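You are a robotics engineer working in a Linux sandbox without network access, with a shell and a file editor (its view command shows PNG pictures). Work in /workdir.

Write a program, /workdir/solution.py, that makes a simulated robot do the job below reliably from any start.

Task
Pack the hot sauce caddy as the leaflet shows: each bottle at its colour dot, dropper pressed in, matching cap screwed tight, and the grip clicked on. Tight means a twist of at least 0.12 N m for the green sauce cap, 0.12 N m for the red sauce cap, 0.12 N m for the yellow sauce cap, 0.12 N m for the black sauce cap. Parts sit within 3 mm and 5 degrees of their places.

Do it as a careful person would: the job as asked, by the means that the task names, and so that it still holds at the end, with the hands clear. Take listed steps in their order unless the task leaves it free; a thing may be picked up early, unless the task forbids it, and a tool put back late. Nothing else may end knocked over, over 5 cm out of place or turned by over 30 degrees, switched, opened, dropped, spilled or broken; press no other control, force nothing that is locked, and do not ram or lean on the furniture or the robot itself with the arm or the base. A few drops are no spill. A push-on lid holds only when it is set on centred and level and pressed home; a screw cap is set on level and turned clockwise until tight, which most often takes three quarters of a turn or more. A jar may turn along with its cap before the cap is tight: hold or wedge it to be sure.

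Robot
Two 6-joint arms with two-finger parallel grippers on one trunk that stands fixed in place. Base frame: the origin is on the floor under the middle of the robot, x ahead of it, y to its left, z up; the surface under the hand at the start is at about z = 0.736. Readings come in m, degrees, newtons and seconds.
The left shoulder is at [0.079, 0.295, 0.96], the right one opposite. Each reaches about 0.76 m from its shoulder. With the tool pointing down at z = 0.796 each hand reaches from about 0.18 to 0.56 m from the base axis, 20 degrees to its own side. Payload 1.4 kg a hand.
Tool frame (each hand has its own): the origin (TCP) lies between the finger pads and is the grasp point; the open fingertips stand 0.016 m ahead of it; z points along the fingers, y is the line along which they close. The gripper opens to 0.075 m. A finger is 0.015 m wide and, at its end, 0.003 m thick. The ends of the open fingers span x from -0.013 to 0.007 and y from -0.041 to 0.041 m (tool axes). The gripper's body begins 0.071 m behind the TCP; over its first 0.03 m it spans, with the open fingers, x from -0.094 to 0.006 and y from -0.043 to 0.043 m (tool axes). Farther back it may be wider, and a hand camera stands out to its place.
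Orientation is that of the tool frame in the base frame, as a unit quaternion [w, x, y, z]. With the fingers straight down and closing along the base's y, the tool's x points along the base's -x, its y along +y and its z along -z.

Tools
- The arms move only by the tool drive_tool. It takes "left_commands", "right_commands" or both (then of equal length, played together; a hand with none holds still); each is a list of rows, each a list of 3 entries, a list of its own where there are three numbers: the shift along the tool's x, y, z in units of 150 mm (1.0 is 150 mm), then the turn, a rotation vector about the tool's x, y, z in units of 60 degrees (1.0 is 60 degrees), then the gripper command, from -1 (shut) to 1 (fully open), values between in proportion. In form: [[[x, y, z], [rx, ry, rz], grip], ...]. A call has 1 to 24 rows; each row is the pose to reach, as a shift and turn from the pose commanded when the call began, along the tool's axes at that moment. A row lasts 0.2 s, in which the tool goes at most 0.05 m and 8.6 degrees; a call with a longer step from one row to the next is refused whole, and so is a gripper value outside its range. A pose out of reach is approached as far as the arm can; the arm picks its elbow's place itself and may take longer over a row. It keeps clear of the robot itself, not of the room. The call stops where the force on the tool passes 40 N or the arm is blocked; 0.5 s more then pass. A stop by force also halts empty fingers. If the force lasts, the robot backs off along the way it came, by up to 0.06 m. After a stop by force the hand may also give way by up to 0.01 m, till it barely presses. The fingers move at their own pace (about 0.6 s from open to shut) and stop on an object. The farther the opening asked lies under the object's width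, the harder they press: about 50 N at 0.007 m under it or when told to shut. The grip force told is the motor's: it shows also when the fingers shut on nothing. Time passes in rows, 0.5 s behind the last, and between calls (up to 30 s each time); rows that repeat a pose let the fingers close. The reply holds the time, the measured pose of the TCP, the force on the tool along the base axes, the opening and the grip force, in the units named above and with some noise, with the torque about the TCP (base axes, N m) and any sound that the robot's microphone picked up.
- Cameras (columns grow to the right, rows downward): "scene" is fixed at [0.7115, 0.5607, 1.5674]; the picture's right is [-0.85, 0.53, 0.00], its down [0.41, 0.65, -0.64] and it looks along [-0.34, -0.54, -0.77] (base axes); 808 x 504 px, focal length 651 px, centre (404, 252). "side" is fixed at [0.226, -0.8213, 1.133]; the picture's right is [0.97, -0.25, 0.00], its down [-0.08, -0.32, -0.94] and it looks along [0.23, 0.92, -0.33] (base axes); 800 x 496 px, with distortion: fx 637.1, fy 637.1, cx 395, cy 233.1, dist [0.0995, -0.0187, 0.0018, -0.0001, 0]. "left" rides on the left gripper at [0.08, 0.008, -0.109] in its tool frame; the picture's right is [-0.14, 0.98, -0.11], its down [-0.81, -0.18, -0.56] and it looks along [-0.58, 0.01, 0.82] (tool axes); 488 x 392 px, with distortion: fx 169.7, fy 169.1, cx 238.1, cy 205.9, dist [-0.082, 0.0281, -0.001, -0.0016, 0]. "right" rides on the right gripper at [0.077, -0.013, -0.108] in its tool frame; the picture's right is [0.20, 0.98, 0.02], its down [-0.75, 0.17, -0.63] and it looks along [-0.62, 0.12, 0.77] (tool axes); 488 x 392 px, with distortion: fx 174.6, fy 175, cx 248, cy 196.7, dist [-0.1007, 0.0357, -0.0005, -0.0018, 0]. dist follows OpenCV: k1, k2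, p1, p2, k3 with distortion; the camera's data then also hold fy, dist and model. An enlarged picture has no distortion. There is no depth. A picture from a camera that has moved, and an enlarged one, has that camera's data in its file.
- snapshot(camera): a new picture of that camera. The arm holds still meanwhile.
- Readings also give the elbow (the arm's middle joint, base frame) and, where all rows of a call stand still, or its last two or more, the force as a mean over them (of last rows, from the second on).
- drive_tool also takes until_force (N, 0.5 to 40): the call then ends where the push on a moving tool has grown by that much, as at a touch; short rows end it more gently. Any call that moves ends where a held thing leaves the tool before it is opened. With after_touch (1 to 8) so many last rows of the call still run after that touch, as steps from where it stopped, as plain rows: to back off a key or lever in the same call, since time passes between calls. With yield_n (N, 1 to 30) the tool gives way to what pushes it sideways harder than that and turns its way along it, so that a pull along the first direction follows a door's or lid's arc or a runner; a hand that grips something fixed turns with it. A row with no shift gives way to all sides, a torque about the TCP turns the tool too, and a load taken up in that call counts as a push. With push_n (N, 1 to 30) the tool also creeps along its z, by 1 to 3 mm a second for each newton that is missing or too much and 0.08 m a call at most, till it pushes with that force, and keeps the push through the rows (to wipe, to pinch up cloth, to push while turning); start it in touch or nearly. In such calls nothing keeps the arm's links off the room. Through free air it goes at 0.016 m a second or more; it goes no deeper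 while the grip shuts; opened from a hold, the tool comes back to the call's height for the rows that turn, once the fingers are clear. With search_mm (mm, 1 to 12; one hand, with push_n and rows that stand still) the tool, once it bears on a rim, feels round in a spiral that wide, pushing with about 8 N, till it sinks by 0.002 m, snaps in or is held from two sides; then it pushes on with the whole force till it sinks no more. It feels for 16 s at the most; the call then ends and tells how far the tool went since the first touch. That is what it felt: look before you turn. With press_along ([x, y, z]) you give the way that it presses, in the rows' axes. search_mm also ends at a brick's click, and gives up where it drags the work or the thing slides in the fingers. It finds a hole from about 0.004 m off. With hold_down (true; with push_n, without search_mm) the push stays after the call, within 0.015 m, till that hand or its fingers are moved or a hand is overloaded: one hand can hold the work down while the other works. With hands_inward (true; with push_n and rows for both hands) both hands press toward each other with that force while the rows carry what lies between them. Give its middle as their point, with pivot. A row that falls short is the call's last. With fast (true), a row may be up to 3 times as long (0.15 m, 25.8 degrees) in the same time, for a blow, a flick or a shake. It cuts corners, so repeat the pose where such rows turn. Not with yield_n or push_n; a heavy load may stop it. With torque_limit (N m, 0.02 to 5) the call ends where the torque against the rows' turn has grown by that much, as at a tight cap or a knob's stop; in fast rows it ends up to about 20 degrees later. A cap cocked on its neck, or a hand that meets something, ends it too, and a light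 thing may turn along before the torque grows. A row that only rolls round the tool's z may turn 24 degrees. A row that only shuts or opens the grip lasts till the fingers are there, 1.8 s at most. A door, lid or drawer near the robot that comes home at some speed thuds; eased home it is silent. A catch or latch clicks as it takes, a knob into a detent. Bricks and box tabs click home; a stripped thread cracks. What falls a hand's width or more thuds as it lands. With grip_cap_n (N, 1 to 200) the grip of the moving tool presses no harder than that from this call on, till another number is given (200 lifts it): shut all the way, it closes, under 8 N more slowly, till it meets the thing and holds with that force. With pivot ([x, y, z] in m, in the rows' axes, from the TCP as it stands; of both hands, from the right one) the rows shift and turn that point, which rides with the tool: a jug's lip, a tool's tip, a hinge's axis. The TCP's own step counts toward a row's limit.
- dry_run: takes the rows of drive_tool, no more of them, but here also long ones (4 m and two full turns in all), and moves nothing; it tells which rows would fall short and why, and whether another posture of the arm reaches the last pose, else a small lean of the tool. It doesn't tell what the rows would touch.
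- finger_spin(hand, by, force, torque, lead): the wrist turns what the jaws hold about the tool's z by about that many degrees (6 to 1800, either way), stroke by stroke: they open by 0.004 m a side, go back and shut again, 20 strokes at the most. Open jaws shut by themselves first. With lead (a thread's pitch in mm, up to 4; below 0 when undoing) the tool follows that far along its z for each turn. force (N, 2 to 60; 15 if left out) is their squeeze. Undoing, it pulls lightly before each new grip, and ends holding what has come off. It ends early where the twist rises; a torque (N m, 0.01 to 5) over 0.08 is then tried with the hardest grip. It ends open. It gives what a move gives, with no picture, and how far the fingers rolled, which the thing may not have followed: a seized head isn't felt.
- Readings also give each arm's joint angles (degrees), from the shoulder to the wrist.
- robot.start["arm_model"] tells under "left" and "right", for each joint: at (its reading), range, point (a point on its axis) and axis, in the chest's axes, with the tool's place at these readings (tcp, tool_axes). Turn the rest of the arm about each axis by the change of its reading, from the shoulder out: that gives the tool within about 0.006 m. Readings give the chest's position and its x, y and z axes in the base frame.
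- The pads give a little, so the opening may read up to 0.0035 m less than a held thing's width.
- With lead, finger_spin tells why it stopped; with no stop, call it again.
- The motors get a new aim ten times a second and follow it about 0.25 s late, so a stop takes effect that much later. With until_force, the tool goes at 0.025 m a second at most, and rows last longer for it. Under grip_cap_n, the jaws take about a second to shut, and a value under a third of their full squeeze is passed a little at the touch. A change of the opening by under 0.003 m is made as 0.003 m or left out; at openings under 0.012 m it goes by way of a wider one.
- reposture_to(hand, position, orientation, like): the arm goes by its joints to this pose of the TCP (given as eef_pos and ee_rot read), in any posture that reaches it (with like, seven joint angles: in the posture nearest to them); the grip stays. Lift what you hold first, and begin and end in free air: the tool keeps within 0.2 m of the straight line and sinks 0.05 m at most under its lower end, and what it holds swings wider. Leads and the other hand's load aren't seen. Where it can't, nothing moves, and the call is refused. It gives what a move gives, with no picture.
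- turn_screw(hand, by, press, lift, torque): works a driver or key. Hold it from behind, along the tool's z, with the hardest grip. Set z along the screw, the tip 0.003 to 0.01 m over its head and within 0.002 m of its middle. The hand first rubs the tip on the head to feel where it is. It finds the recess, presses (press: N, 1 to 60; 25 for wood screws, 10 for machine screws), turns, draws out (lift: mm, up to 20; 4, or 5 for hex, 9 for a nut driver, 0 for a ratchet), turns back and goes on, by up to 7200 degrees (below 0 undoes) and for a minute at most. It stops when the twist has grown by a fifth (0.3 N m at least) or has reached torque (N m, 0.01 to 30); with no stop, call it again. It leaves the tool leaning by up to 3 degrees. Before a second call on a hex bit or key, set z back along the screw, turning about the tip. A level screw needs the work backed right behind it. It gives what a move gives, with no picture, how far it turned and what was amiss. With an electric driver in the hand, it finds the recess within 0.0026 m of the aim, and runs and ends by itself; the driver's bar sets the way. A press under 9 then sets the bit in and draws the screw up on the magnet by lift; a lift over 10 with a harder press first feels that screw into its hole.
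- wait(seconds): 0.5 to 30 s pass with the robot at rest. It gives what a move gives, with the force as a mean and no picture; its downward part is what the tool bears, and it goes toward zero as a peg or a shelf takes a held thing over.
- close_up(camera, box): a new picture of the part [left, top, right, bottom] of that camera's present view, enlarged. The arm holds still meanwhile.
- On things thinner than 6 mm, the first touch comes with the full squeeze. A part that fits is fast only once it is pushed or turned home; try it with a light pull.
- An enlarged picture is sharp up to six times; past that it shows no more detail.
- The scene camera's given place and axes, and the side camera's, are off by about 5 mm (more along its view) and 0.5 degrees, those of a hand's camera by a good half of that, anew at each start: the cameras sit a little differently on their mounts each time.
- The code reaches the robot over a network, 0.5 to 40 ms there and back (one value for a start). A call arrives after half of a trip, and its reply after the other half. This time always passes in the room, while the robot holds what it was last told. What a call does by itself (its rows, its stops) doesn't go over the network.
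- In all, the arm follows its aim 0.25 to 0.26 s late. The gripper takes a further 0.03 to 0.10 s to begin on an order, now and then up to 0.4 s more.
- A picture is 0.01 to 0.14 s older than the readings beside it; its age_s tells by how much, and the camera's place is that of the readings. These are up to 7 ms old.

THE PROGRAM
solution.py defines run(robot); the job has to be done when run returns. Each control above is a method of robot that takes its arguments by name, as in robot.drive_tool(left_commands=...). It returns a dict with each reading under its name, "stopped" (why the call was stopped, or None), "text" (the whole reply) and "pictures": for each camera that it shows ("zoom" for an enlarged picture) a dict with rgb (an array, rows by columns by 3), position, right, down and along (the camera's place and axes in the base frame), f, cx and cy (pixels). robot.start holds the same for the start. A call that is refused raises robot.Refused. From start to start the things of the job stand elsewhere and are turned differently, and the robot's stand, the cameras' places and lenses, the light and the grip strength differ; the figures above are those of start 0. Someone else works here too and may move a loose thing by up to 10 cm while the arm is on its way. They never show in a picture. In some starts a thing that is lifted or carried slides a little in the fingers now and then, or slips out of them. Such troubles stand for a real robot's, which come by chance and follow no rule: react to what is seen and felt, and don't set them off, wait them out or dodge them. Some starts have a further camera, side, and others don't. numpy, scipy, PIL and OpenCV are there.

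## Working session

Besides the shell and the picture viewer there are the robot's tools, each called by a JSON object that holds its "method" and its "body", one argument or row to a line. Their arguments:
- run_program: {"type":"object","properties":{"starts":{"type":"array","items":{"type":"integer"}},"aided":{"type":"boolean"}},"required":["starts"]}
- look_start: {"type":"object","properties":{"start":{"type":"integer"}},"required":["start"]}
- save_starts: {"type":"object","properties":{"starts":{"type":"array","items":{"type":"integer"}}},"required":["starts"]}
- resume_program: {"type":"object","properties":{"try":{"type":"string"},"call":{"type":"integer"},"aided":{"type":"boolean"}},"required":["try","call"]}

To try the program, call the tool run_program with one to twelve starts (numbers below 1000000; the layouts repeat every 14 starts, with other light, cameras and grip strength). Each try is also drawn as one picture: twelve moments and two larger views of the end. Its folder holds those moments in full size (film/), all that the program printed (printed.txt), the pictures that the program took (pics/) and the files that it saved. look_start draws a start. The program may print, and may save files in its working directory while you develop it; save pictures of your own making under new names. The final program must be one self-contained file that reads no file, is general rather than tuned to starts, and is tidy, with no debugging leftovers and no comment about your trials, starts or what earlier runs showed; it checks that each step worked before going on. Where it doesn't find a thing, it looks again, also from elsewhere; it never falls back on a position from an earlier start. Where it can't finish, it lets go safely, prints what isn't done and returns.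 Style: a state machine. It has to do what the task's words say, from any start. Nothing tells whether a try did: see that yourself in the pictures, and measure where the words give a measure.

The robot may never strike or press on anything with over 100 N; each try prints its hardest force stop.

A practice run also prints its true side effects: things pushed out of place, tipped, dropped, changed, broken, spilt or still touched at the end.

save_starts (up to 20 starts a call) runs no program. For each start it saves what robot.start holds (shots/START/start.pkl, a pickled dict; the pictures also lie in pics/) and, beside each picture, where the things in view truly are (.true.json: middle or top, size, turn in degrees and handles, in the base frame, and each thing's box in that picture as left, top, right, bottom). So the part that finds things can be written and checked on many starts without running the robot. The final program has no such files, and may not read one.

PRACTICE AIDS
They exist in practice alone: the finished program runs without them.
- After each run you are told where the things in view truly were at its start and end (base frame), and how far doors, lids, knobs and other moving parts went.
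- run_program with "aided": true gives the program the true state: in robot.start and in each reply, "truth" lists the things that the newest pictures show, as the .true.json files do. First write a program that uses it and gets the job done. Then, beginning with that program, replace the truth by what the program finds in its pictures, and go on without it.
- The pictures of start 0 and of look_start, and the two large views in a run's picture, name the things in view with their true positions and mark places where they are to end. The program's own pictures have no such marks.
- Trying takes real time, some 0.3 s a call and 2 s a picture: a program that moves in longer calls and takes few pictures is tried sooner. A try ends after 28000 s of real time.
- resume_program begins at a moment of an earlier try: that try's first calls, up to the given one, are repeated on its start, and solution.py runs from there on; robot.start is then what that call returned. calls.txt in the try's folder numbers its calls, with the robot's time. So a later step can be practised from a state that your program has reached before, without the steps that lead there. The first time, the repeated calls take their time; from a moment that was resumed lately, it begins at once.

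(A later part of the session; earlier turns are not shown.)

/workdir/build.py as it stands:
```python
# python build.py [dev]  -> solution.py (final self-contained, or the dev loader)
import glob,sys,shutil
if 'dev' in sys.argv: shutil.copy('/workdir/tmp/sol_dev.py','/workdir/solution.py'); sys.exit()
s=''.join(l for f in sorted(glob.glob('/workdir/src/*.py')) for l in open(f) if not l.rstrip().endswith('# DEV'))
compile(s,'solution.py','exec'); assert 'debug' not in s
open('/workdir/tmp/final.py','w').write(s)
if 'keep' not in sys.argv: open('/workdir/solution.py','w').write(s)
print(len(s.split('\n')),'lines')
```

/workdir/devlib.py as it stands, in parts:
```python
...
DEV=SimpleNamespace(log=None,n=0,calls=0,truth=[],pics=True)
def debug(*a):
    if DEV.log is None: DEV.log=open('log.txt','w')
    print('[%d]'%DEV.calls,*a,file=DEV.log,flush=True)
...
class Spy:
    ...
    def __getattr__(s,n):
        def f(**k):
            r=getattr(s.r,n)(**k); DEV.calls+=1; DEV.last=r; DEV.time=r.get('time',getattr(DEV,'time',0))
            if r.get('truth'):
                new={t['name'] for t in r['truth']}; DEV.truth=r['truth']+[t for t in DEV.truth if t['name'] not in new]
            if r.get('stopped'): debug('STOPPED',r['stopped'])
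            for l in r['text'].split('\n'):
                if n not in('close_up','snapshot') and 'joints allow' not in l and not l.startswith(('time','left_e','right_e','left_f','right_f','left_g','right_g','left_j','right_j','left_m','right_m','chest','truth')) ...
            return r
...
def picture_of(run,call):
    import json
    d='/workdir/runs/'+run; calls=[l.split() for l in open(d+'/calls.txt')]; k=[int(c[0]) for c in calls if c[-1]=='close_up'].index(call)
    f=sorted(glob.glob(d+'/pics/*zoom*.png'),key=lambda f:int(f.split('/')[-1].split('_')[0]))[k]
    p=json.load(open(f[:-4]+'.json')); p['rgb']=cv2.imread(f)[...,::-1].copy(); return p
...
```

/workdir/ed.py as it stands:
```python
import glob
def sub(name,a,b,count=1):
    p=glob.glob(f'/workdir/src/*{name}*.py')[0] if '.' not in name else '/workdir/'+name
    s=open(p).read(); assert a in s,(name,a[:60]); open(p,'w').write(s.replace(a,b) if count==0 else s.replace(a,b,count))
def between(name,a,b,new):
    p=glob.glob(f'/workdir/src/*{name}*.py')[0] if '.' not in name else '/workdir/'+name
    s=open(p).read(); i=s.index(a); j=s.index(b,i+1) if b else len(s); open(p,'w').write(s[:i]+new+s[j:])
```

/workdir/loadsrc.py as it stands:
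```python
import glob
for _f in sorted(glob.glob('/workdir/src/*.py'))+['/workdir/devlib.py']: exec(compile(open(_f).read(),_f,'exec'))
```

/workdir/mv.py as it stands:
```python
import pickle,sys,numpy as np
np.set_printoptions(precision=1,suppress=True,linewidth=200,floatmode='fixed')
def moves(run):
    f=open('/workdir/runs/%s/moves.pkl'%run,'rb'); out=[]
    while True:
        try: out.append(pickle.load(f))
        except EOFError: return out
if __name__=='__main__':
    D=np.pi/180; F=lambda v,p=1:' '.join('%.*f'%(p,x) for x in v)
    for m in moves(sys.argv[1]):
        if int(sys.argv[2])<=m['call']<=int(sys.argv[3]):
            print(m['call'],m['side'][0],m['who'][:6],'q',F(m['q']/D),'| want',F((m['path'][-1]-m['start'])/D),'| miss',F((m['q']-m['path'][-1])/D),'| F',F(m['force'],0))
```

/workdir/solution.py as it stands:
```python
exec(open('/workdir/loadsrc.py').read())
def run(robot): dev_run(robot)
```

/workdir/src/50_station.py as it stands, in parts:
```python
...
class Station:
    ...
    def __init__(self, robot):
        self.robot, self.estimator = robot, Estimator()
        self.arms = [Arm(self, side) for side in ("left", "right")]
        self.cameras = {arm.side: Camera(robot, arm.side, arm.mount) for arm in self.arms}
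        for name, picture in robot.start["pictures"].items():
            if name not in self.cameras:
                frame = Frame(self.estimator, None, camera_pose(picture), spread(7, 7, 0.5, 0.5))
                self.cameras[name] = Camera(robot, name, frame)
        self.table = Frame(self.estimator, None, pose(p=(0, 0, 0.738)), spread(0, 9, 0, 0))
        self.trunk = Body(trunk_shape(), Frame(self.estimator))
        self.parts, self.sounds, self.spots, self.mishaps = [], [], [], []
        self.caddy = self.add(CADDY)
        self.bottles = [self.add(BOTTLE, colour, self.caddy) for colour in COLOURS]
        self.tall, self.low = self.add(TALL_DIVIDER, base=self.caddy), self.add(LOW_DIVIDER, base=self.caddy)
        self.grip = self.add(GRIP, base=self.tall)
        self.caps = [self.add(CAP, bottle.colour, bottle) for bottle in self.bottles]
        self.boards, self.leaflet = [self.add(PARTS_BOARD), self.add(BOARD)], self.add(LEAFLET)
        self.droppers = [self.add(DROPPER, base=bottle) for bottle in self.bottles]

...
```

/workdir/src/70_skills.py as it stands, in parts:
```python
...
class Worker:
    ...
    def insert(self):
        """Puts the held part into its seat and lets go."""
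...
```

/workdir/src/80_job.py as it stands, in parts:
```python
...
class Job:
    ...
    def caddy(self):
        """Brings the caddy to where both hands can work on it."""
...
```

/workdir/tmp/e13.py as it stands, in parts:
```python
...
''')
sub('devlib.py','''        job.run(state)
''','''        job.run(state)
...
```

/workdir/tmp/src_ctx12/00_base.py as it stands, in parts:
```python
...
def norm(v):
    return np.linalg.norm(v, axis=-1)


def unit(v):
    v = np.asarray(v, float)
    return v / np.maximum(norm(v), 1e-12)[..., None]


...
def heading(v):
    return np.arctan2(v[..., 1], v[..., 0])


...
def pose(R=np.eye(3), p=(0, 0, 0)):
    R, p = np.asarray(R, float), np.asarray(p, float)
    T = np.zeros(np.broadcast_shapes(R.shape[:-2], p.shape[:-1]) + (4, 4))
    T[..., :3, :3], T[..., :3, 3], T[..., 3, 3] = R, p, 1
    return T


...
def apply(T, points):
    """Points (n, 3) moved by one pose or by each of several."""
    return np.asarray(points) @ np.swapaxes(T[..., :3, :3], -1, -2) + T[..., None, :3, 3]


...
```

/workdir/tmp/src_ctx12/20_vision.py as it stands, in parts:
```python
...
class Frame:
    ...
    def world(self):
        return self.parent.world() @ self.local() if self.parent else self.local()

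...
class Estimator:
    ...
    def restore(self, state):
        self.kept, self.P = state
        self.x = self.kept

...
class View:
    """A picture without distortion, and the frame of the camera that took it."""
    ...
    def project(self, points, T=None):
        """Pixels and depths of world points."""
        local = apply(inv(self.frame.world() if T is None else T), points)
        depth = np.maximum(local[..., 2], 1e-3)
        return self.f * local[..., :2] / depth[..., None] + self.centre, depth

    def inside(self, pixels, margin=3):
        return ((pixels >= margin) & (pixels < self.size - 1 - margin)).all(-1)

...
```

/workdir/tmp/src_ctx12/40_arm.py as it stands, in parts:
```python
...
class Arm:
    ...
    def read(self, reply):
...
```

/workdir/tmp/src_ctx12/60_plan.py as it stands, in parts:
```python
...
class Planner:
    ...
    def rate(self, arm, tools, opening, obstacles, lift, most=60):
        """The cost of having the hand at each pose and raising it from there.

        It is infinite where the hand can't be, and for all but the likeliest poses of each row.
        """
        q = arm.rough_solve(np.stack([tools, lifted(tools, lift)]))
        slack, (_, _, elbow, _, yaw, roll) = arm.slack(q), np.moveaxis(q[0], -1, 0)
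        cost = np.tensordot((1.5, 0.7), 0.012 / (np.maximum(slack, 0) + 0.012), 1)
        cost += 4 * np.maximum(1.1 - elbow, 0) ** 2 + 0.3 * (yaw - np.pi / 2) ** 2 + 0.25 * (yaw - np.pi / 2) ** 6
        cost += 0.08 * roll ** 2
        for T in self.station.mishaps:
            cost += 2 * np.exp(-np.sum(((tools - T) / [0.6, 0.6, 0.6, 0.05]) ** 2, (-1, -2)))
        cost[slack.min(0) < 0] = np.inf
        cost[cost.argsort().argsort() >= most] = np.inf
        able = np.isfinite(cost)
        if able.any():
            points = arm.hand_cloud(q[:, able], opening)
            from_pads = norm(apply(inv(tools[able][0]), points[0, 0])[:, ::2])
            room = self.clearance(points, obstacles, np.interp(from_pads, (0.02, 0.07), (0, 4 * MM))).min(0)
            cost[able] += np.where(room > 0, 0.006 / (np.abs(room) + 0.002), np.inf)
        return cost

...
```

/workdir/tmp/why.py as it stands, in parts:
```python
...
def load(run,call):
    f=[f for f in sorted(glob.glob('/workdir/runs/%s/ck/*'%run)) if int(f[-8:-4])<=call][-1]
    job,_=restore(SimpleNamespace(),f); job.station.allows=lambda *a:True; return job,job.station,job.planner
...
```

```bash
cd /workdir && cat > tmp/drift.py <<'E'
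import re,glob,sys,numpy as np
num=lambda s:np.array(s.split(),float)
for d in sorted(sum((glob.glob('/workdir/runs/%s*'%a) for a in sys.argv[1:]),[])):
    L=open(d+'/log.txt').read().split('\n'); cur=None
    for l in L:
        if ' screwing ' in l: cur=dict(head=' '.join(l.split()[:1]+l.split()[2:3]+[l.split()[4][0]]+l.split()[8::2]),P=[],tw=[])
        elif cur and 'grasp' in l and 'bottle' in l: cur['p0']=num(re.findall(r'true \[(.*?)\]',l)[0])
        elif cur and 'stroke [' in l: cur['P'].append(num(re.findall(r'true \[(.*?)\]',l)[1])); cur['tw'].append(float(l.split('twist ')[1].split()[0]))
        elif cur and 'judge' in l and cur['P']:
            D=np.linalg.norm((np.array(cur['P'])-cur['p0'])[:,:2],axis=1)
            print(d[-2:],cur['head'],''.join('%d'%min(round(x),9) for x in D),'tw %.2f'%cur['tw'][-1],'end %.1f'%np.linalg.norm(num(re.findall(r' \[(.*?)\]',l)[0])[:2])); cur=None
E
python tmp/drift.py 050
```

```text
68 [802] yellow r 14 75 11111111111 tw 0.34 end 6.0
68 [1043] green l 14 70 1111223333333333334 tw 0.25 end 0.8
68 [1271] black r 21 55 00111100000000000 tw 0.29 end 2.4
68 [1540] red l 14 60 0000001111111 tw 0.39 end 2.5
69 [994] yellow r 14 90 011111111122 tw 0.27 end 4.6
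69 [1274] red l 14 60 0000111111111111112 tw 0.39 end 5.9
69 [1587] green l 14 70 000000000000000001 tw 0.27 end 1.8
69 [1822] black r 14 70 111111111111133 tw 0.29 end 4.7
70 [899] black r 14 65 0000001111111112 tw 0.40 end 2.6
70 [1218] green l 14 75 111111111111112 tw 0.29 end 2.6
70 [1496] yellow r 14 85 0000001100000000 tw 0.48 end 0.9
70 [1703] red l 14 70 1111111111112222222 tw 0.24 end 1.5
71 [719] red l 14 60 0000001111111111111111 tw 0.37 end 3.0
71 [1033] green l 14 85 00001111111111 tw 0.50 end 2.0
71 [1242] yellow r 14 85 111111111111212111 tw 0.26 end 1.7
71 [1421] black r 14 75 12222233333333333 tw 0.22 end 4.3
72 [875] green r 14 85 0000000000000 tw 0.36 end 2.6
72 [1133] black l 14 75 111222222222222223 tw 0.24 end 0.6
72 [1376] red r 14 90 1111111111112223 tw 0.31 end 2.5
72 [1715] yellow l 14 70 10000000000000000 tw 0.25 end 1.5
73 [914] green l 21 50 000000000011111111111111 tw 0.23 end 1.9
73 [1208] black r 21 35 111111133333333444444444444 tw 0.48 end 4.9
73 [1650] yellow r 14 60 0111111111111111111111113 tw 0.32 end 2.9
73 [2053] red l 28 35 00011111111111111111111111110 tw 0.44 end 3.5
74 [833] yellow l 21 35 11111222222322333333333 tw 0.52 end 3.3
74 [1197] red r 14 75 00000111111111111 tw 0.35 end 1.2
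74 [1405] black l 14 55 0000000000111111111 tw 0.25 end 1.2
74 [1684] green r 14 80 01111111111112 tw 0.48 end 1.2
80 [866] green r 28 45 111111111111111111111221222222222 tw 0.26 end 0.9
80 [1169] red r 28 30 112223333333444444444444444444444444555 tw 0.56 end 3.2
80 [1563] yellow l 14 70 000000000000000000000000000000 tw 0.37 end 2.7
80 [1834] black l 21 55 011111111111111111111111111111 tw 0.23 end 3.9
```

```bash
cd /workdir && cat > tmp/e18.py <<'E'
import sys; sys.path.insert(0,'/workdir')
from ed import *
sub('plan',"""        cost += 0.08 * roll ** 2
""","""        cost += 0.08 * roll ** 2 + (np.maximum(arm.sign * tools[..., 1, 3] - 0.14, 0) / 0.055) ** 2
""")
sub('devlib.py',"""            if r.get('stopped'): debug(""","""                fr=sys._getframe(1); who=[]
                while fr: who.append(fr.f_code.co_name); fr=fr.f_back
                with open('trace.pkl','ab') as g: pickle.dump((DEV.calls,n,'left' if 'left_commands' in k else 'right' if 'right_commands' in k else k.get('hand',''),who[1:8],{t['name']:(*t['centre'],t['yaw']) for t in r['truth'] if t['name'].endswith(('bottle','caddy'))},[r.get(s+'_'+w) for s in('left','right') for w in('eef_pos','finger_gap')]),g)
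            if r.get('stopped'): debug(""")
E
python tmp/e18.py; python build.py dev; rm -rf runs/044_*/pics; echo "43 45 52 53 63 66 68 71 74 77 80 62 65 75 79 82 85 88 91 94" > noside.txt; python -c "
__name__='y'; exec(open('/workdir/tmp/rp.py').read()); print('ok')"
```

```text
ok
```

{"method": "run_program", "body": {
  "starts": [61,62,63,64,65,67,82,85],
  "aided": true
}}

```text
start 61: the program ran to its end; ended at 2089 s after 2252 calls; force stops 0; side effects: none; picture: runs/051_start61/film.png
truly, at the start (base frame, m): sauce caddy middle [0.528, 0.037, 0.775], turned -79.0 degrees; low divider middle [0.516, -0.196, 0.78], turned 98.0 degrees; tall divider middle [0.567, -0.187, 0.849], turned 105.0 degrees; green sauce bottle middle [0.658, 0.291, 0.829], turned -67.0 degrees; red sauce bottle middle [0.581, 0.171, 0.829], turned 149.0 degrees; yellow sauce bottle middle [0.67, 0.166, 0.829], turned -131.0 degrees; black sauce bottle middle [0.528, 0.265, 0.829], turned 100.0 degrees; caddy grip middle [0.45, -0.224, 0.769], turned -115.0 degrees; dropper insert middle [0.561, -0.096, 0.765], turned 110.0 degrees; green sauce cap middle [0.358, 0.242, 0.76], turned -93.0 degrees; dropper insert middle [0.49, -0.34, 0.755], turned -64.0 degrees; red sauce cap middle [0.444, 0.432, 0.762], turned 7.0 degrees; dropper insert middle [0.487, -0.277, 0.765], turned -160.0 degrees; yellow sauce cap middle [0.455, 0.217, 0.772], turned -51.0 degrees; dropper insert middle [0.356, -0.258, 0.765], turned -99.0 degrees; black sauce cap middle [0.398, 0.281, 0.772], turned -123.0 degrees
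truly, at the end (base frame, m): sauce caddy middle [0.389, 0.006, 0.775], turned 0.0 degrees; low divider middle [0.389, 0.006, 0.777], turned -90.0 degrees; tall divider middle [0.389, 0.006, 0.846], turned -179.0 degrees; green sauce bottle middle [0.356, -0.024, 0.826], turned -31.0 degrees; red sauce bottle middle [0.422, -0.024, 0.826], turned 109.0 degrees; yellow sauce bottle middle [0.357, 0.034, 0.826], turned 162.0 degrees; black sauce bottle middle [0.42, 0.035, 0.826], turned 168.0 degrees; caddy grip middle [0.389, 0.006, 0.939], turned -179.0 degrees; dropper insert middle [0.357, 0.034, 0.902], turned 111.0 degrees; green sauce cap middle [0.356, -0.024, 0.899], turned -113.0 degrees; dropper insert middle [0.356, -0.024, 0.902], turned -63.0 degrees; red sauce cap middle [0.422, -0.024, 0.899], turned 33.0 degrees; dropper insert middle [0.42, 0.035, 0.902], turned -120.0 degrees; yellow sauce cap middle [0.357, 0.034, 0.899], turned 4.0 degrees; dropper insert middle [0.422, -0.024, 0.902], turned -81.0 degrees; black sauce cap middle [0.42, 0.035, 0.899], turned 39.0 degrees
The caddy is packed.

start 62: the program ran to its end; ended at 1905 s after 1907 calls; force stops 0; side effects: none; picture: runs/051_start62/film.png
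truly, at the start (base frame, m): sauce caddy middle [0.584, 0.091, 0.762], turned 101.0 degrees; low divider middle [0.541, -0.19, 0.767], turned 82.0 degrees; tall divider middle [0.628, -0.196, 0.829], turned 80.0 degrees; green sauce bottle middle [0.582, 0.273, 0.812], turned -27.0 degrees; red sauce bottle middle [0.433, 0.301, 0.812], turned 50.0 degrees; yellow sauce bottle middle [0.543, 0.209, 0.812], turned -117.0 degrees; black sauce bottle middle [0.539, 0.327, 0.812], turned -50.0 degrees; caddy grip middle [0.471, -0.155, 0.757], turned 97.0 degrees; dropper insert middle [0.561, -0.281, 0.754], turned -30.0 degrees; green sauce cap middle [0.346, 0.244, 0.761], turned -27.0 degrees; dropper insert middle [0.505, -0.305, 0.744], turned -103.0 degrees; red sauce cap middle [0.346, 0.406, 0.75], turned 47.0 degrees; dropper insert middle [0.409, -0.173, 0.754], turned -115.0 degrees; yellow sauce cap middle [0.37, 0.155, 0.761], turned -82.0 degrees; dropper insert middle [0.478, -0.236, 0.754], turned 75.0 degrees; black sauce cap middle [0.356, 0.206, 0.761], turned -115.0 degrees
truly, at the end (base frame, m): sauce caddy middle [0.389, 0.025, 0.762], turned 6.0 degrees; low divider middle [0.388, 0.025, 0.764], turned 97.0 degrees; tall divider middle [0.388, 0.025, 0.826], turned -174.0 degrees; green sauce bottle middle [0.364, -0.004, 0.808], turned -134.0 degrees; red sauce bottle middle [0.42, 0.002, 0.808], turned -35.0 degrees; yellow sauce bottle middle [0.356, 0.049, 0.808], turned -177.0 degrees; black sauce bottle middle [0.414, 0.054, 0.808], turned -156.0 degrees; caddy grip middle [0.388, 0.025, 0.909], turned 6.0 degrees; dropper insert middle [0.42, 0.002, 0.876], turned -40.0 degrees; green sauce cap middle [0.364, -0.004, 0.874],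 turned 36.0 degrees; dropper insert middle [0.356, 0.049, 0.876], turned -39.0 degrees; red sauce cap middle [0.42, 0.002, 0.874], turned 53.0 degrees; dropper insert middle [0.364, -0.004, 0.876], turned -110.0 degrees; yellow sauce cap middle [0.356, 0.049, 0.874], turned -34.0 degrees; dropper insert middle [0.414, 0.054, 0.876], turned 113.0 degrees; black sauce cap middle [0.414, 0.054, 0.874], turned 5.0 degrees
TIGHTEN: something holds the right hand back
The caddy is packed.

start 63: the program ran to its end; ended at 2313 s after 2217 calls; force stops 0; side effects: none; picture: runs/051_start63/film.png
truly, at the start (base frame, m): sauce caddy middle [0.487, -0.014, 0.777], turned 140.0 degrees; low divider middle [0.504, -0.229, 0.783], turned 94.0 degrees; tall divider middle [0.575, -0.224, 0.849], turned 94.0 degrees; green sauce bottle middle [0.446, 0.288, 0.829], turned 132.0 degrees; red sauce bottle middle [0.469, 0.149, 0.829], turned 14.0 degrees; yellow sauce bottle middle [0.684, 0.357, 0.769], turned -83.0 degrees; black sauce bottle middle [0.587, 0.204, 0.829], turned 88.0 degrees; caddy grip middle [0.428, -0.177, 0.772], turned 42.0 degrees; dropper insert middle [0.368, -0.163, 0.771], turned -134.0 degrees; green sauce cap middle [0.382, 0.127, 0.774], turned -92.0 degrees; dropper insert middle [0.445, -0.331, 0.768], turned -32.0 degrees; red sauce cap middle [0.402, 0.415, 0.765], turned 40.0 degrees; dropper insert middle [0.543, -0.325, 0.768], turned 31.0 degrees; yellow sauce cap middle [0.353, 0.196, 0.774], turned 7.0 degrees; dropper insert middle [0.362, -0.239, 0.768], turned -174.0 degrees; black sauce cap middle [0.328, 0.233, 0.774], turned -90.0 degrees
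truly, at the end (base frame, m): sauce caddy middle [0.388, -0.001, 0.777], turned -180.0 degrees; low divider middle [0.388, -0.001, 0.78], turned 90.0 degrees; tall divider middle [0.388, -0.001, 0.846], turned -180.0 degrees; green sauce bottle middle [0.419, 0.027, 0.826], turned -151.0 degrees; red sauce bottle middle [0.356, 0.027, 0.826], turned -26.0 degrees; yellow sauce bottle middle [0.419, -0.027, 0.826], turned -36.0 degrees; black sauce bottle middle [0.357, -0.029, 0.826], turned 124.0 degrees; caddy grip middle [0.388, -0.001, 0.935], turned 0.0 degrees; dropper insert middle [0.419, 0.027, 0.899], turned -115.0 degrees; green sauce cap middle [0.419, 0.027, 0.897], turned 136.0 degrees; dropper insert middle [0.356, 0.027, 0.899], turned 12.0 degrees; red sauce cap middle [0.356, 0.027, 0.897], turned 178.0 degrees; dropper insert middle [0.357, -0.029, 0.899], turned 33.0 degrees; yellow sauce cap middle [0.419, -0.027, 0.897], turned -172.0 degrees; dropper insert middle [0.419, -0.027, 0.899], turned 131.0 degrees; black sauce cap middle [0.357, -0.029, 0.897], turned 80.0 degrees
TIGHTEN: something holds the left hand back
The caddy is packed.

start 64: the program ran to its end; ended at 1969 s after 2131 calls; force stops 0; side effects: none; picture: runs/051_start64/film.png
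truly, at the start (base frame, m): sauce caddy middle [0.518, -0.097, 0.768], turned 137.0 degrees; low divider middle [0.478, -0.325, 0.773], turned 84.0 degrees; tall divider middle [0.547, -0.332, 0.838], turned 84.0 degrees; green sauce bottle middle [0.462, 0.16, 0.82], turned 176.0 degrees; red sauce bottle middle [0.603, 0.084, 0.82], turned 89.0 degrees; yellow sauce bottle middle [0.466, 0.083, 0.82], turned 121.0 degrees; black sauce bottle middle [0.587, 0.14, 0.82], turned 122.0 degrees; caddy grip middle [0.418, -0.359, 0.762], turned -78.0 degrees; dropper insert middle [0.349, -0.448, 0.749], turned 12.0 degrees; green sauce cap middle [0.37, 0.091, 0.766], turned -169.0 degrees; dropper insert middle [0.303, -0.269, 0.749], turned 74.0 degrees; red sauce cap middle [0.384, 0.259, 0.766], turned 160.0 degrees; dropper insert middle [0.289, -0.327, 0.749], turned 105.0 degrees; yellow sauce cap middle [0.39, 0.141, 0.766], turned -147.0 degrees; dropper insert middle [0.384, -0.274, 0.759], turned 134.0 degrees; black sauce cap middle [0.338, 0.168, 0.766], turned -64.0 degrees
truly, at the end (base frame, m): sauce caddy middle [0.389, -0.035, 0.768], turned -180.0 degrees; low divider middle [0.389, -0.035, 0.77], turned 90.0 degrees; tall divider middle [0.388, -0.034, 0.835], turned -180.0 degrees; green sauce bottle middle [0.42, -0.005, 0.816], turned 88.0 degrees; red sauce bottle middle [0.357, -0.009, 0.816], turned 37.0 degrees; yellow sauce bottle middle [0.42, -0.062, 0.816], turned -158.0 degrees; black sauce bottle middle [0.36, -0.061, 0.816], turned 158.0 degrees; caddy grip middle [0.388, -0.034, 0.923], turned 0.0 degrees; dropper insert middle [0.357, -0.009, 0.888], turned 49.0 degrees; green sauce cap middle [0.42, -0.005, 0.885], turned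 -35.0 degrees; dropper insert middle [0.42, -0.005, 0.888], turned -148.0 degrees; red sauce cap middle [0.357, -0.009, 0.885], turned -124.0 degrees; dropper insert middle [0.42, -0.062, 0.888], turned 78.0 degrees; yellow sauce cap middle [0.42, -0.062, 0.885], turned -41.0 degrees; dropper insert middle [0.36, -0.061, 0.888], turned 113.0 degrees; black sauce cap middle [0.36, -0.061, 0.885], turned -21.0 degrees
The caddy is packed.

start 65: the program ran to its end; ended at 1981 s after 1922 calls; force stops 0; side effects: none; picture: runs/051_start65/film.png
truly, at the start (base frame, m): sauce caddy middle [0.535, 0.013, 0.768], turned -17.0 degrees; low divider middle [0.503, -0.206, 0.773], turned 73.0 degrees; tall divider middle [0.574, -0.228, 0.842], turned 73.0 degrees; green sauce bottle middle [0.505, 0.201, 0.822], turned -142.0 degrees; red sauce bottle middle [0.583, 0.171, 0.822], turned -83.0 degrees; yellow sauce bottle middle [0.478, 0.303, 0.822], turned 110.0 degrees; black sauce bottle middle [0.582, 0.288, 0.822], turned 107.0 degrees; caddy grip middle [0.409, -0.189, 0.762], turned 47.0 degrees; dropper insert middle [0.4, -0.129, 0.758], turned -67.0 degrees; green sauce cap middle [0.407, 0.236, 0.765], turned -98.0 degrees; dropper insert middle [0.618, -0.203, 0.758], turned -54.0 degrees; red sauce cap middle [0.402, 0.411, 0.754], turned 162.0 degrees; dropper insert middle [0.451, -0.288, 0.758], turned 136.0 degrees; yellow sauce cap middle [0.372, 0.191, 0.765], turned 94.0 degrees; dropper insert middle [0.365, -0.259, 0.758], turned 92.0 degrees; black sauce cap middle [0.393, 0.307, 0.765], turned -153.0 degrees
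truly, at the end (base frame, m): sauce caddy middle [0.388, 0.055, 0.768], turned 0.0 degrees; low divider middle [0.388, 0.055, 0.77], turned 89.0 degrees; tall divider middle [0.388, 0.054, 0.839], turned -1.0 degrees; green sauce bottle middle [0.356, 0.026, 0.819], turned 132.0 degrees; red sauce bottle middle [0.42, 0.027, 0.819], turned -142.0 degrees; yellow sauce bottle middle [0.356, 0.083, 0.819], turned 40.0 degrees; black sauce bottle middle [0.42, 0.084, 0.819], turned 4.0 degrees; caddy grip middle [0.388, 0.054, 0.932], turned -1.0 degrees; dropper insert middle [0.42, 0.027, 0.895], turned -63.0 degrees; green sauce cap middle [0.356, 0.026, 0.892], turned -108.0 degrees; dropper insert middle [0.42, 0.084, 0.895], turned 37.0 degrees; red sauce cap middle [0.42, 0.027, 0.892], turned 144.0 degrees; dropper insert middle [0.356, 0.083, 0.895], turned -138.0 degrees; yellow sauce cap middle [0.356, 0.083, 0.892], turned 128.0 degrees; dropper insert middle [0.356, 0.026, 0.895], turned 105.0 degrees; black sauce cap middle [0.42, 0.084, 0.892], turned -40.0 degrees
The caddy is packed.

start 67: the program ran to its end; ended at 2342 s after 2628 calls; force stops 0; side effects: none; picture: runs/051_start67/film.png
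truly, at the start (base frame, m): sauce caddy middle [0.452, 0.043, 0.771], turned -5.0 degrees; low divider middle [0.486, -0.156, 0.776], turned 101.0 degrees; tall divider middle [0.534, -0.161, 0.841], turned 109.0 degrees; green sauce bottle middle [0.497, 0.26, 0.822], turned -138.0 degrees; red sauce bottle middle [0.442, 0.228, 0.822], turned 7.0 degrees; yellow sauce bottle middle [0.509, 0.339, 0.822], turned -63.0 degrees; black sauce bottle middle [0.434, 0.295, 0.822], turned -7.0 degrees; caddy grip middle [0.413, -0.134, 0.766], turned -19.0 degrees; dropper insert middle [0.45, -0.249, 0.762], turned 20.0 degrees; green sauce cap middle [0.39, 0.243, 0.769], turned -74.0 degrees; dropper insert middle [0.597, -0.189, 0.762], turned -102.0 degrees; red sauce cap middle [0.391, 0.4, 0.759], turned 129.0 degrees; dropper insert middle [0.32, -0.209, 0.754], turned -29.0 degrees; yellow sauce cap middle [0.312, 0.3, 0.769], turned 114.0 degrees; dropper insert middle [0.513, -0.313, 0.752], turned 151.0 degrees; black sauce cap middle [0.306, 0.201, 0.769], turned -81.0 degrees
truly, at the end (base frame, m): sauce caddy middle [0.389, 0.025, 0.771], turned 0.0 degrees; low divider middle [0.389, 0.025, 0.773], turned 90.0 degrees; tall divider middle [0.389, 0.025, 0.838], turned -180.0 degrees; green sauce bottle middle [0.36, -0.003, 0.819], turned 118.0 degrees; red sauce bottle middle [0.42, -0.003, 0.819], turned -14.0 degrees; yellow sauce bottle middle [0.358, 0.052, 0.819], turned -147.0 degrees; black sauce bottle middle [0.418, 0.051, 0.819], turned 36.0 degrees; caddy grip middle [0.389, 0.025, 0.925], turned 1.0 degrees; dropper insert middle [0.419, -0.003, 0.89], turned 50.0 degrees; green sauce cap middle [0.36, -0.003, 0.888], turned 99.0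 degrees; dropper insert middle [0.358, 0.052, 0.89], turned -45.0 degrees; red sauce cap middle [0.419, -0.003, 0.888], turned -94.0 degrees; dropper insert middle [0.418, 0.051, 0.89], turned -94.0 degrees; yellow sauce cap middle [0.358, 0.052, 0.888], turned -55.0 degrees; dropper insert middle [0.36, -0.003, 0.89], turned 144.0 degrees; black sauce cap middle [0.418, 0.051, 0.888], turned -107.0 degrees
CAPS: the yellow cap isn't where it was
The caddy is packed.

start 82: the program ran to its end; ended at 1868 s after 1777 calls; force stops 0; side effects: none; picture: runs/051_start82/film.png
truly, at the start (base frame, m): sauce caddy middle [0.424, -0.056, 0.756], turned -91.0 degrees; low divider middle [0.461, -0.317, 0.761], turned 73.0 degrees; tall divider middle [0.538, -0.343, 0.821], turned 75.0 degrees; green sauce bottle middle [0.658, 0.145, 0.748], turned 88.0 degrees; red sauce bottle middle [0.439, 0.137, 0.804], turned 7.0 degrees; yellow sauce bottle middle [0.438, 0.208, 0.804], turned 3.0 degrees; black sauce bottle middle [0.512, 0.195, 0.804], turned 24.0 degrees; caddy grip middle [0.401, -0.29, 0.751], turned 89.0 degrees; dropper insert middle [0.372, -0.358, 0.748], turned 99.0 degrees; green sauce cap middle [0.347, 0.205, 0.754], turned -158.0 degrees; dropper insert middle [0.495, -0.412, 0.748], turned -5.0 degrees; red sauce cap middle [0.436, 0.316, 0.744], turned 53.0 degrees; dropper insert middle [0.543, -0.248, 0.748], turned -24.0 degrees; yellow sauce cap middle [0.318, 0.071, 0.754], turned -148.0 degrees; dropper insert middle [0.331, -0.415, 0.739], turned -90.0 degrees; black sauce cap middle [0.351, 0.146, 0.754], turned 10.0 degrees
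truly, at the end (base frame, m): sauce caddy middle [0.388, -0.024, 0.756], turned 0.0 degrees; low divider middle [0.388, -0.024, 0.758], turned 90.0 degrees; tall divider middle [0.388, -0.024, 0.818], turned 0.0 degrees; green sauce bottle middle [0.361, -0.051, 0.801], turned -38.0 degrees; red sauce bottle middle [0.417, -0.05, 0.801], turned 75.0 degrees; yellow sauce bottle middle [0.359, 0.0, 0.801], turned -64.0 degrees; black sauce bottle middle [0.415, 0.002, 0.801], turned -71.0 degrees; caddy grip middle [0.388, -0.024, 0.9], turned 0.0 degrees; dropper insert middle [0.415, 0.002, 0.867], turned -121.0 degrees; green sauce cap middle [0.361, -0.051, 0.865], turned -133.0 degrees; dropper insert middle [0.361, -0.051, 0.867], turned 31.0 degrees; red sauce cap middle [0.417, -0.05, 0.865], turned 85.0 degrees; dropper insert middle [0.417, -0.05, 0.867], turned 13.0 degrees; yellow sauce cap middle [0.359, 0.0, 0.865], turned -26.0 degrees; dropper insert middle [0.359, 0.0, 0.867], turned 18.0 degrees; black sauce cap middle [0.415, 0.002, 0.865], turned 96.0 degrees
The caddy is packed.

start 85: the program ran to its end; ended at 1985 s after 1994 calls; force stops 0; side effects: none; picture: runs/051_start85/film.png
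truly, at the start (base frame, m): sauce caddy middle [0.594, -0.051, 0.766], turned -94.0 degrees; low divider middle [0.541, -0.249, 0.772], turned 77.0 degrees; tall divider middle [0.581, -0.276, 0.833], turned 76.0 degrees; green sauce bottle middle [0.49, 0.128, 0.815], turned 137.0 degrees; red sauce bottle middle [0.619, 0.187, 0.815], turned 132.0 degrees; yellow sauce bottle middle [0.468, 0.243, 0.815], turned -8.0 degrees; black sauce bottle middle [0.568, 0.28, 0.815], turned -179.0 degrees; caddy grip middle [0.475, -0.194, 0.761], turned 161.0 degrees; dropper insert middle [0.474, -0.31, 0.758], turned -35.0 degrees; green sauce cap middle [0.374, 0.137, 0.765], turned -177.0 degrees; dropper insert middle [0.608, -0.377, 0.75], turned -142.0 degrees; red sauce cap middle [0.37, 0.292, 0.765], turned -127.0 degrees; dropper insert middle [0.509, -0.399, 0.749], turned -166.0 degrees; yellow sauce cap middle [0.413, 0.105, 0.765], turned -81.0 degrees; dropper insert middle [0.38, -0.298, 0.758], turned 72.0 degrees; black sauce cap middle [0.433, 0.195, 0.765], turned 97.0 degrees
truly, at the end (base frame, m): sauce caddy middle [0.387, -0.024, 0.766], turned 0.0 degrees; low divider middle [0.386, -0.024, 0.769], turned 90.0 degrees; tall divider middle [0.386, -0.024, 0.83], turned -180.0 degrees; green sauce bottle middle [0.358, -0.05, 0.812], turned 53.0 degrees; red sauce bottle middle [0.415, -0.049, 0.812], turned 169.0 degrees; yellow sauce bottle middle [0.357, 0.002, 0.812], turned -74.0 degrees; black sauce bottle middle [0.416, 0.003, 0.812], turned 61.0 degrees; caddy grip middle [0.386, -0.024, 0.913], turned -180.0 degrees; dropper insert middle [0.357, 0.002, 0.88], turned 40.0 degrees; green sauce cap middle [0.358, -0.05, 0.877],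 turned 176.0 degrees; dropper insert middle [0.416, 0.003, 0.88], turned -113.0 degrees; red sauce cap middle [0.415, -0.049, 0.877], turned -137.0 degrees; dropper insert middle [0.358, -0.05, 0.88], turned 166.0 degrees; yellow sauce cap middle [0.357, 0.002, 0.877], turned -71.0 degrees; dropper insert middle [0.415, -0.049, 0.88], turned 38.0 degrees; black sauce cap middle [0.416, 0.003, 0.877], turned -155.0 degrees
DROPPERS: the fingers missed the dropper
The caddy is packed.
```

```bash
cd /workdir; cat > tmp/tr.py <<'E'
import pickle,glob,sys,numpy as np,collections
def trace(d):
    f=open(d+'/trace.pkl','rb'); out=[]
    try:
        while 1: out.append(pickle.load(f))
    except EOFError: return out
SK=('call','send','follow','f','<genexpr>','<listcomp>','shoot','run','dev_run','photograph','look','sight')
def name(w): return '<'.join([x for x in w if x not in SK][:3])
if __name__=='__main__':
    S=collections.defaultdict(list)
    for d in sorted(sum((glob.glob('/workdir/runs/%s*'%a) for a in sys.argv[1:]),[])):
        last={}
        for call,n,side,who,T,_ in trace(d):
            for k,v in T.items():
                if k in last and any(x in who for x in('tighten','screw')) and k.endswith('bottle'):
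                    dd=np.hypot(*np.subtract(v,last[k])[:2])*1e3
                    if dd>0: S[n[:5]+' '+name(who)].append((dd,d[-2:],call))
                last[k]=v
    for k,v in sorted(S.items(),key=lambda kv:-sum(x[0]**2 for x in kv[1])): print(k,len(v),'ss %.0f'%sum(x[0]**2 for x in v),'n>1.9:',sum(x[0]>1.9 for x in v),[('%.0f'%a,b,c) for a,b,c in sorted(v)[::-1][:4]])
E
python tmp/tr.py 051; python tmp/drift.py 051 | awk '$NF>3'
```

```text
drive turn_cap<screw<tighten 151 ss 168 n>1.9: 3 [('2', '85', 1845), ('2', '65', 1772), ('2', '85', 1849), ('1', '82', 1223)]
drive screw<tighten 67 ss 67 n>1.9: 0 [('1', '85', 1806), ('1', '85', 1586), ('1', '85', 1258), ('1', '85', 1176)]
drive set_fingers<pinch<grasp 23 ss 42 n>1.9: 4 [('2', '85', 1146), ('2', '67', 2145), ('2', '82', 906), ('2', '65', 766)]
drive set_fingers<screw<tighten 33 ss 33 n>1.9: 0 [('1', '85', 1833), ('1', '85', 1769), ('1', '85', 963), ('1', '85', 891)]
drive set_fingers<pinch<screw 27 ss 27 n>1.9: 0 [('1', '85', 995), ('1', '85', 888), ('1', '67', 1968), ('1', '67', 1935)]
drive settle<pinch<screw 23 ss 23 n>1.9: 0 [('1', '85', 1218), ('1', '85', 1180), ('1', '85', 923), ('1', '82', 1221)]
drive travel<screw<tighten 11 ss 12 n>1.9: 0 [('1', '65', 767), ('1', '67', 2146), ('1', '67', 2146), ('1', '67', 1791)]
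drive set_fingers<let_go<tighten 9 ss 10 n>1.9: 0 [('1', '64', 1382), ('1', '85', 1605), ('1', '82', 1035), ('1', '65', 1785)]
wait twist<turn_cap<screw 9 ss 9 n>1.9: 0 [('1', '64', 1961), ('1', '64', 1673), ('1', '64', 1371), ('1', '63', 1823)]
drive settle<screw<tighten 8 ss 8 n>1.9: 0 [('1', '65', 1056), ('1', '65', 775), ('1', '65', 773), ('1', '64', 1785)]
drive glide<let_go<screw 2 ss 2 n>1.9: 0 [('1', '85', 1600), ('1', '64', 1378)]
drive let_go<tighten 2 ss 2 n>1.9: 0 [('1', '85', 1860), ('1', '65', 931)]
drive glide<screw<tighten 2 ss 2 n>1.9: 0 [('1', '64', 1786), ('1', '62', 1102)]
drive travel<stand_aside<screw 1 ss 1 n>1.9: 0 [('1', '63', 1503)]
wait twist<screw<tighten 1 ss 1 n>1.9: 0 [('1', '82', 920)]
close screw<tighten 1 ss 1 n>1.9: 0 [('1', '82', 1000)]
repos regain_aim<settle<screw 1 ss 1 n>1.9: 0 [('1', '85', 863)]
62 [1369] black r 21 45 1111111111122222222 tw 0.23 end 4.2
62 [1641] yellow r 14 75 1222222222222 tw 0.26 end 3.8
63 [1249] yellow l 14 45 0000001111111111111111111111111110 tw 0.67 end 6.7
63 [1615] green r 14 60 0111111111111111111111111111123 tw 0.68 end 3.3
64 [1202] green r 14 60 1111111111111111 tw 0.42 end 4.1
65 [750] yellow r 14 60 11122222222223332222 tw 0.29 end 3.1
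65 [1035] black r 21 40 1333344444444444446646666 tw 0.18 end 4.6
65 [1582] green l 0 40 01111111111222222222222224 tw 0.54 end 5.7
67 [1775] green l 7 50 0000000011111111111111111112 tw 0.43 end 4.6
85 [842] red l 14 65 0111122223333333444 tw 0.21 end 3.2
```

```bash
cd /workdir && for r in 62 63 85; do n=$(grep -m1 "TROUBLE" runs/051_start$r/log.txt | sed 's/\].*//;s/\[//'); echo "== $r $n"; awk -v a=$((n-45)) -v b=$n '{n=substr($1,2)+0} n>=a&&n<=b' runs/051_start$r/log.txt | grep -v "route\|TEXT" | sed 's/  */ /g' | cut -c1-170 | tail -9; done
```

```text
== 62 1341
[1328] settle [1.9 1.2 1.0 1.0 0.9 0.9 0.9]
[1329] pinch gap 27.4 of 26.9 [-0.4 0.6 0.2] elbow 72
[1329] grasp black bottle [414.0 56.3 809.4] yaw -174.1 tilt 0.1 | true [415.0 55.0 808.0] yaw -155.0 tilt 0 gap 27.4 of 26.9
[1332] fit black cap x2 3 #599 le 0.95/1.0 d0.3 #600 ri 0.90/0.8 d1.6
[1333] fit black bottle x2 5 #601 le 0.86/0.3 d0.7
[1338] regain right [ 0.1 -0.1 0.6 -0.3 0.0 0.0]
[1341] settle [10.5 6.8 1.7 3.7 2.5 3.5 3.5 5.5]
[1341] TROUBLE TIGHTEN something holds the right hand back
[1341] STATE RECOVER t 1267 cpu 151 mb 438
== 63 1218
[1199] settle [3.6 0.6]
[1200] pinch gap 28.1 of 28.8 [-0.2 -1.0 0.3] elbow 74
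[1200] grasp yellow bottle [416.9 -24.9 825.7] yaw 0.3 tilt 0.2 | true [415.0 -25.0 827.0] yaw -33.0 tilt 1 gap 28.1 of 28.8
[1204] fit yellow cap x2 9 #509 le 0.91/0.7 d1.4 #510 ri 0.97/1.0 d1.8 #511 sc 0.92/1.0 d2.0
[1206] fit yellow bottle x2 6 #512 ri 0.75/0.4 d0.5
[1209] settle [10.1 3.0 2.1 0.9]
[1218] settle [1.7 1.2 3.5 2.3 1.4 2.2 5.0 4.0 4.1]
[1218] TROUBLE TIGHTEN something holds the left hand back
[1218] STATE RECOVER t 1147 cpu 114 mb 490
== 85 677
[660] STATE DROPPERS t 565 cpu 88 mb 485
[660] fetch dropper direct 3.9 plan 3.9 right [-4.8 -4.7 23.8] slant 45 goal [417.4 0.3 131.0] [0.0 0.0 1.0]
[663] fit dropper x2 1 #306 le 0.90/0.7 d0.7 #307 ri 0.92/1.0 d1.0
[667] fit dropper x2 0 #308 le 0.93/0.7 d0.2 #309 ri 0.95/1.0 d0.3
[672] regain right [ 0.1 -0.1 0.0 0.0 -0.0 0.0]
[676] settle [1.6 1.9 1.9 3.0 2.9 2.3 4.1 1.5 1.2]
[677] pinch gap 17.7 of 12.0 [ 0.1 -0.3 0.7] elbow 46
[677] TROUBLE DROPPERS the fingers missed the dropper
[677] STATE RECOVER t 585 cpu 88 mb 485
```

```bash
cd /workdir && python mv.py 051_start62 1333 1342 | cut -c1-150; python mv.py 051_start63 1209 1219 | cut -c1-150; cat > tmp/tr2.py <<'E'
import sys; A=sys.argv[1:]; __name__='y'; exec(open('/workdir/tmp/tr.py').read())
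S=collections.defaultdict(list)
for d in sorted(sum((glob.glob('/workdir/runs/%s*'%a) for a in A),[])):
    tr=trace(d); cur={}; last={}; end={}
    for t in tr: end.update(t[4])
    B=[k for k in end if k.endswith('bottle')]; sc=np.mean([np.hypot(*np.subtract(end[k],end['sauce caddy'])[:2]) for k in B])/.04107
    exc={k:[0,0,0] for k in B}
    for call,n,side,who,T,_ in tr:
        cur.update(T); c=cur['sauce caddy']; a=np.radians(c[3]); R=np.array([[np.cos(a),np.sin(a)],[-np.sin(a),np.cos(a)]])
        for k in B:
            if k not in cur: continue
            p=R@np.subtract(cur[k],c)[:2]*1e3; o=np.hypot(*(np.abs(p)-np.array([30.5,27.5])*sc))
            if o<9 and abs(cur[k][2]-end[k][2])<.0045:
                if k in last and o!=last[k]: S[name(who)+' '+[w for w in who+['?'] if w in('tighten','bottles','droppers','caps','grip','?')][0]].append(o**2-last[k]**2)
                last[k]=o; exc[k][0]=max(exc[k][0],o); exc[k][1]=o
    print(d[-2:],'max/end',*['%s %.1f/%.1f'%(k[:3],*v[:2]) for k,v in exc.items()])
for k,v in sorted(S.items(),key=lambda kv:-sum(kv[1]))[:12]: print(k,len(v),'net %.0f'%sum(v))
E
python tmp/tr2.py 051
```

```text
1334 r settle q 43.6 58.7 32.2 81.3 78.0 -43.0 | want -0.5 0.2 3.0 -1.9 -0.5 0.2 | miss -0.1 0.8 0.0 0.7 -0.4 0.0 | F -3 -2 -1
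1335 r settle q 44.1 58.4 31.1 81.2 78.7 -43.1 | want 0.4 -1.0 -0.0 -0.7 0.5 -0.2 | miss 0.1 0.7 -1.1 0.6 0.3 0.0 | F 0 -0 -1
1336 r settle q 44.0 57.9 30.7 81.4 78.2 -43.1 | want 0.0 -0.2 0.0 0.3 -0.3 0.0 | miss -0.1 -0.3 -0.4 -0.1 -0.2 0.0 | F 3 2 -0
1337 r settle q 43.6 58.0 31.3 81.2 78.8 -43.1 | want -0.3 -0.2 1.5 -0.8 0.3 -0.0 | miss -0.0 0.3 -0.9 0.5 0.3 0.0 | F 3 3 1
1339 r settle q 43.8 57.7 33.0 80.4 78.1 -43.1 | want 0.0 0.0 0.4 -0.2 -0.7 0.0 | miss 0.0 -0.2 0.7 -0.3 0.1 -0.0 | F 3 3 1
1340 r settle q 44.1 57.9 31.2 81.2 78.4 -43.1 | want 0.2 0.0 -0.9 0.3 0.3 0.0 | miss 0.1 0.2 -1.0 0.4 -0.0 0.1 | F -2 -2 -1
1341 r settle q 43.7 57.8 33.8 79.8 78.8 -43.1 | want -0.5 0.0 1.0 -0.5 0.0 0.0 | miss 0.0 -0.1 1.6 -0.8 0.3 -0.0 | F 0 0 -1
1209 l settle q 41.2 50.8 39.1 77.8 87.7 1.0 | want 0.0 0.4 0.0 0.3 -0.3 -0.1 | miss -0.1 0.1 -0.2 0.2 -0.3 -0.3 | F -1 1 1
1210 l glide q 41.4 49.7 46.2 72.2 88.4 1.4 | want 0.3 -1.6 7.5 -6.0 1.1 0.4 | miss -0.1 0.5 -0.4 0.4 -0.4 -0.1 | F 5 -4 1
1211 l settle q 41.3 49.6 46.1 72.2 88.4 1.3 | want 0.0 -0.3 0.0 -0.1 0.2 0.0 | miss -0.1 0.2 -0.1 0.1 -0.2 -0.1 | F 2 -1 0
1212 l settle q 41.4 48.6 47.0 72.1 88.7 1.3 | want 0.0 -0.2 0.0 0.0 0.2 0.0 | miss 0.0 -0.9 0.8 -0.1 0.1 0.0 | F 2 -2 1
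1213 l settle q 41.5 49.2 46.8 71.1 88.9 1.7 | want 0.1 0.8 -0.4 -0.3 0.1 0.1 | miss 0.1 -0.1 0.2 -0.7 0.1 0.2 | F -2 3 -0
1214 l settle q 41.5 49.1 47.2 71.6 88.9 1.6 | want 0.0 0.0 0.0 0.6 0.0 -0.4 | miss -0.0 -0.1 0.4 -0.1 0.0 0.3 | F 2 -1 2
1215 l settle q 41.5 48.4 47.4 71.2 88.9 1.6 | want 0.0 -0.2 0.0 -0.2 0.0 -0.2 | miss -0.0 -0.5 0.2 -0.1 -0.0 0.2 | F 4 -3 2
1216 l settle q 41.4 48.5 48.8 71.0 88.9 1.3 | want 0.0 0.5 0.0 0.0 0.0 -0.3 | miss -0.0 -0.5 1.4 -0.2 0.0 -0.0 | F -1 0 0
1217 l settle q 41.1 49.4 47.0 72.4 88.5 1.4 | want -0.3 0.9 -2.2 0.9 -0.2 0.2 | miss -0.0 0.1 0.4 0.5 -0.1 -0.1 | F -4 4 -2
1218 l settle q 41.2 48.9 46.3 71.5 88.7 1.5 | want 0.0 -0.2 -0.4 -0.5 0.2 0.1 | miss 0.0 -0.3 -0.3 -0.3 -0.0 0.0 | F 3 -3 1
61 max/end gre 2.7/1.1 red 4.1/1.1 yel 2.5/1.2 bla 3.9/1.3
62 max/end gre 6.0/1.1 red 2.7/0.5 yel 4.0/1.8 bla 5.5/1.1
63 max/end gre 3.5/0.1 red 2.4/1.1 yel 6.6/1.9 bla 2.4/0.1
64 max/end gre 6.1/2.5 red 2.1/2.1 yel 3.8/0.7 bla 3.6/2.2
65 max/end gre 5.8/0.4 red 3.9/0.7 yel 2.9/0.7 bla 4.7/0.4
67 max/end gre 5.0/1.4 red 3.8/1.2 yel 3.3/0.9 bla 3.0/1.6
82 max/end gre 2.3/2.0 red 4.1/0.9 yel 2.8/1.7 bla 2.0/1.4
85 max/end gre 3.6/0.1 red 4.1/1.4 yel 3.2/1.1 bla 4.0/0.9
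glide<insert<fit_next caps 31 net 133
set_fingers<pinch<grasp tighten 23 net 44
glide<take<fetch bottles 17 net 44
set_fingers<let_go<insert bottles 33 net 34
set_fingers<let_go<insert caps 18 net 33
settle<pinch<screw tighten 31 net 23
screw<tighten tighten 98 net 19
travel<screw<tighten tighten 19 net 18
press<push_home<fit_next droppers 22 net 17
set_fingers<pinch<screw tighten 35 net 15
press<insert<fit_next droppers 36 net 15
set_fingers<pinch<grasp ? 7 net 14
```

```bash
cd /workdir && cat > tmp/tr3.py <<'E'
import sys,re; A=sys.argv[1:]; __name__='y'; exec(open('/workdir/tmp/tr.py').read())
E=[];F=[]
for d in sorted(sum((glob.glob('/workdir/runs/%s*'%a) for a in A),[])):
    tr=trace(d); cur={}; at={}
    for t in tr: cur={**cur,**t[4]}; at[t[0]]=cur
    L=open(d+'/log.txt').read(); sc=(cur['green sauce bottle'][2]-cur['sauce caddy'][2])/.0487
    B=[k for k in cur if k.endswith('bottle')]; 
    import os; __name__='y'
    if 'restore' not in globals(): exec(open('/workdir/tmp/rp.py').read())
    job,_=restore(SimpleNamespace(),sorted(glob.glob(d+'/ck/*'))[-1]); sc=job.station.scale; a=heading(job.station.caddy.pose[:3,0]); R=np.array([[np.cos(a),np.sin(a)],[-np.sin(a),np.cos(a)]])
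    J=re.findall(r'\[(\d+)\] judge (\w+) bottle (\w+) \[(.*?)\]',L)
    for i,(c,col,ok,v) in enumerate(J):
        T=at[max(k for k in at if k<=int(c))]; p=R@np.subtract(T[col+' sauce bottle'],T['sauce caddy'])[:2]*1e3; o=p-np.sign(p)*np.array([30.5,27.5])*sc; m=np.array(v.split(),float)[:2]
        if norm(m)<8: (F if i>=len(J)-4 else E).append((*(m-o),*m,*o))
for X in (E,F):
    X=np.array(X); print(len(X),'mean',X[:,:2].mean(0),'sd %.2f %.2f'%tuple(X[:,:2].std(0)),'worst',np.sort(norm(X[:,:2]))[-5:],'true',np.sort(norm(X[:,4:]))[-5:])
E
python tmp/tr3.py 051
```

```text
100 mean [ 0.1 -0.1] sd 0.49 0.57 worst [1.4 1.4 1.4 1.6 2.0] true [4.6 5.1 5.2 5.6 6.3]
32 mean [-0.1 -0.1] sd 0.34 0.45 worst [0.8 0.9 0.9 1.0 1.2] true [1.8 1.8 1.9 2.0 2.7]
```

```bash
cd /workdir && cat > tmp/leaf.py <<'E'
import sys; __name__='y'; exec(open('/workdir/tmp/sv.py').read().split("if _m==")[0])
ims=[]
for d in sorted(glob.glob('/workdir/runs/05[01]*'))[:16]:
    run=d.split('/')[-1]; ck=sorted(glob.glob(d+'/ck/*'))[1]; job,_=restore(SimpleNamespace(),ck); st=job.station
    if not st.leaflet.found: print('no leaflet',run); continue
    u,v=np.meshgrid(np.linspace(.21,-.21,480),np.linspace(1,0,350)); P=apply(st.leaflet.pose,np.stack([v*.152,u,v*.264],-1).reshape(-1,3))
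    calls=[int(l.split()[0]) for l in open(d+'/calls.txt') if l.split()[-1]=='close_up']; out=np.zeros((350,480,3),np.uint8); bf=np.zeros((350,480))
    for c in [c for c in calls if c<=int(ck[-8:-4])][:45]:
        p=picture_of(run,c); cam=st.cameras['scene']
        if norm(p['position']-cam.frame.world()[:3,3])<.04:
            V=View(p,cam.frame); px=np.float32(V.project(P)[0]).reshape(350,480,2); m=V.inside(px)&(V.f>bf); out[m]=cv2.remap(V.rgb,px,None,cv2.INTER_CUBIC)[m]; bf[m]=V.f
    n=st.leaflet.pose[:3,:3]@unit(np.array([-.264,0,.152])); ims.append((n@unit(cam.frame.world()[:3,3]-st.leaflet.centre),out))
ims=[o for _,o in sorted(ims,key=lambda t:-t[0])[:6]]
cv2.imwrite('a.png',np.vstack([np.hstack(ims[:3]),np.hstack(ims[3:6])])[...,::-1])
E
python tmp/leaf.py
```

```text
(no output)
```

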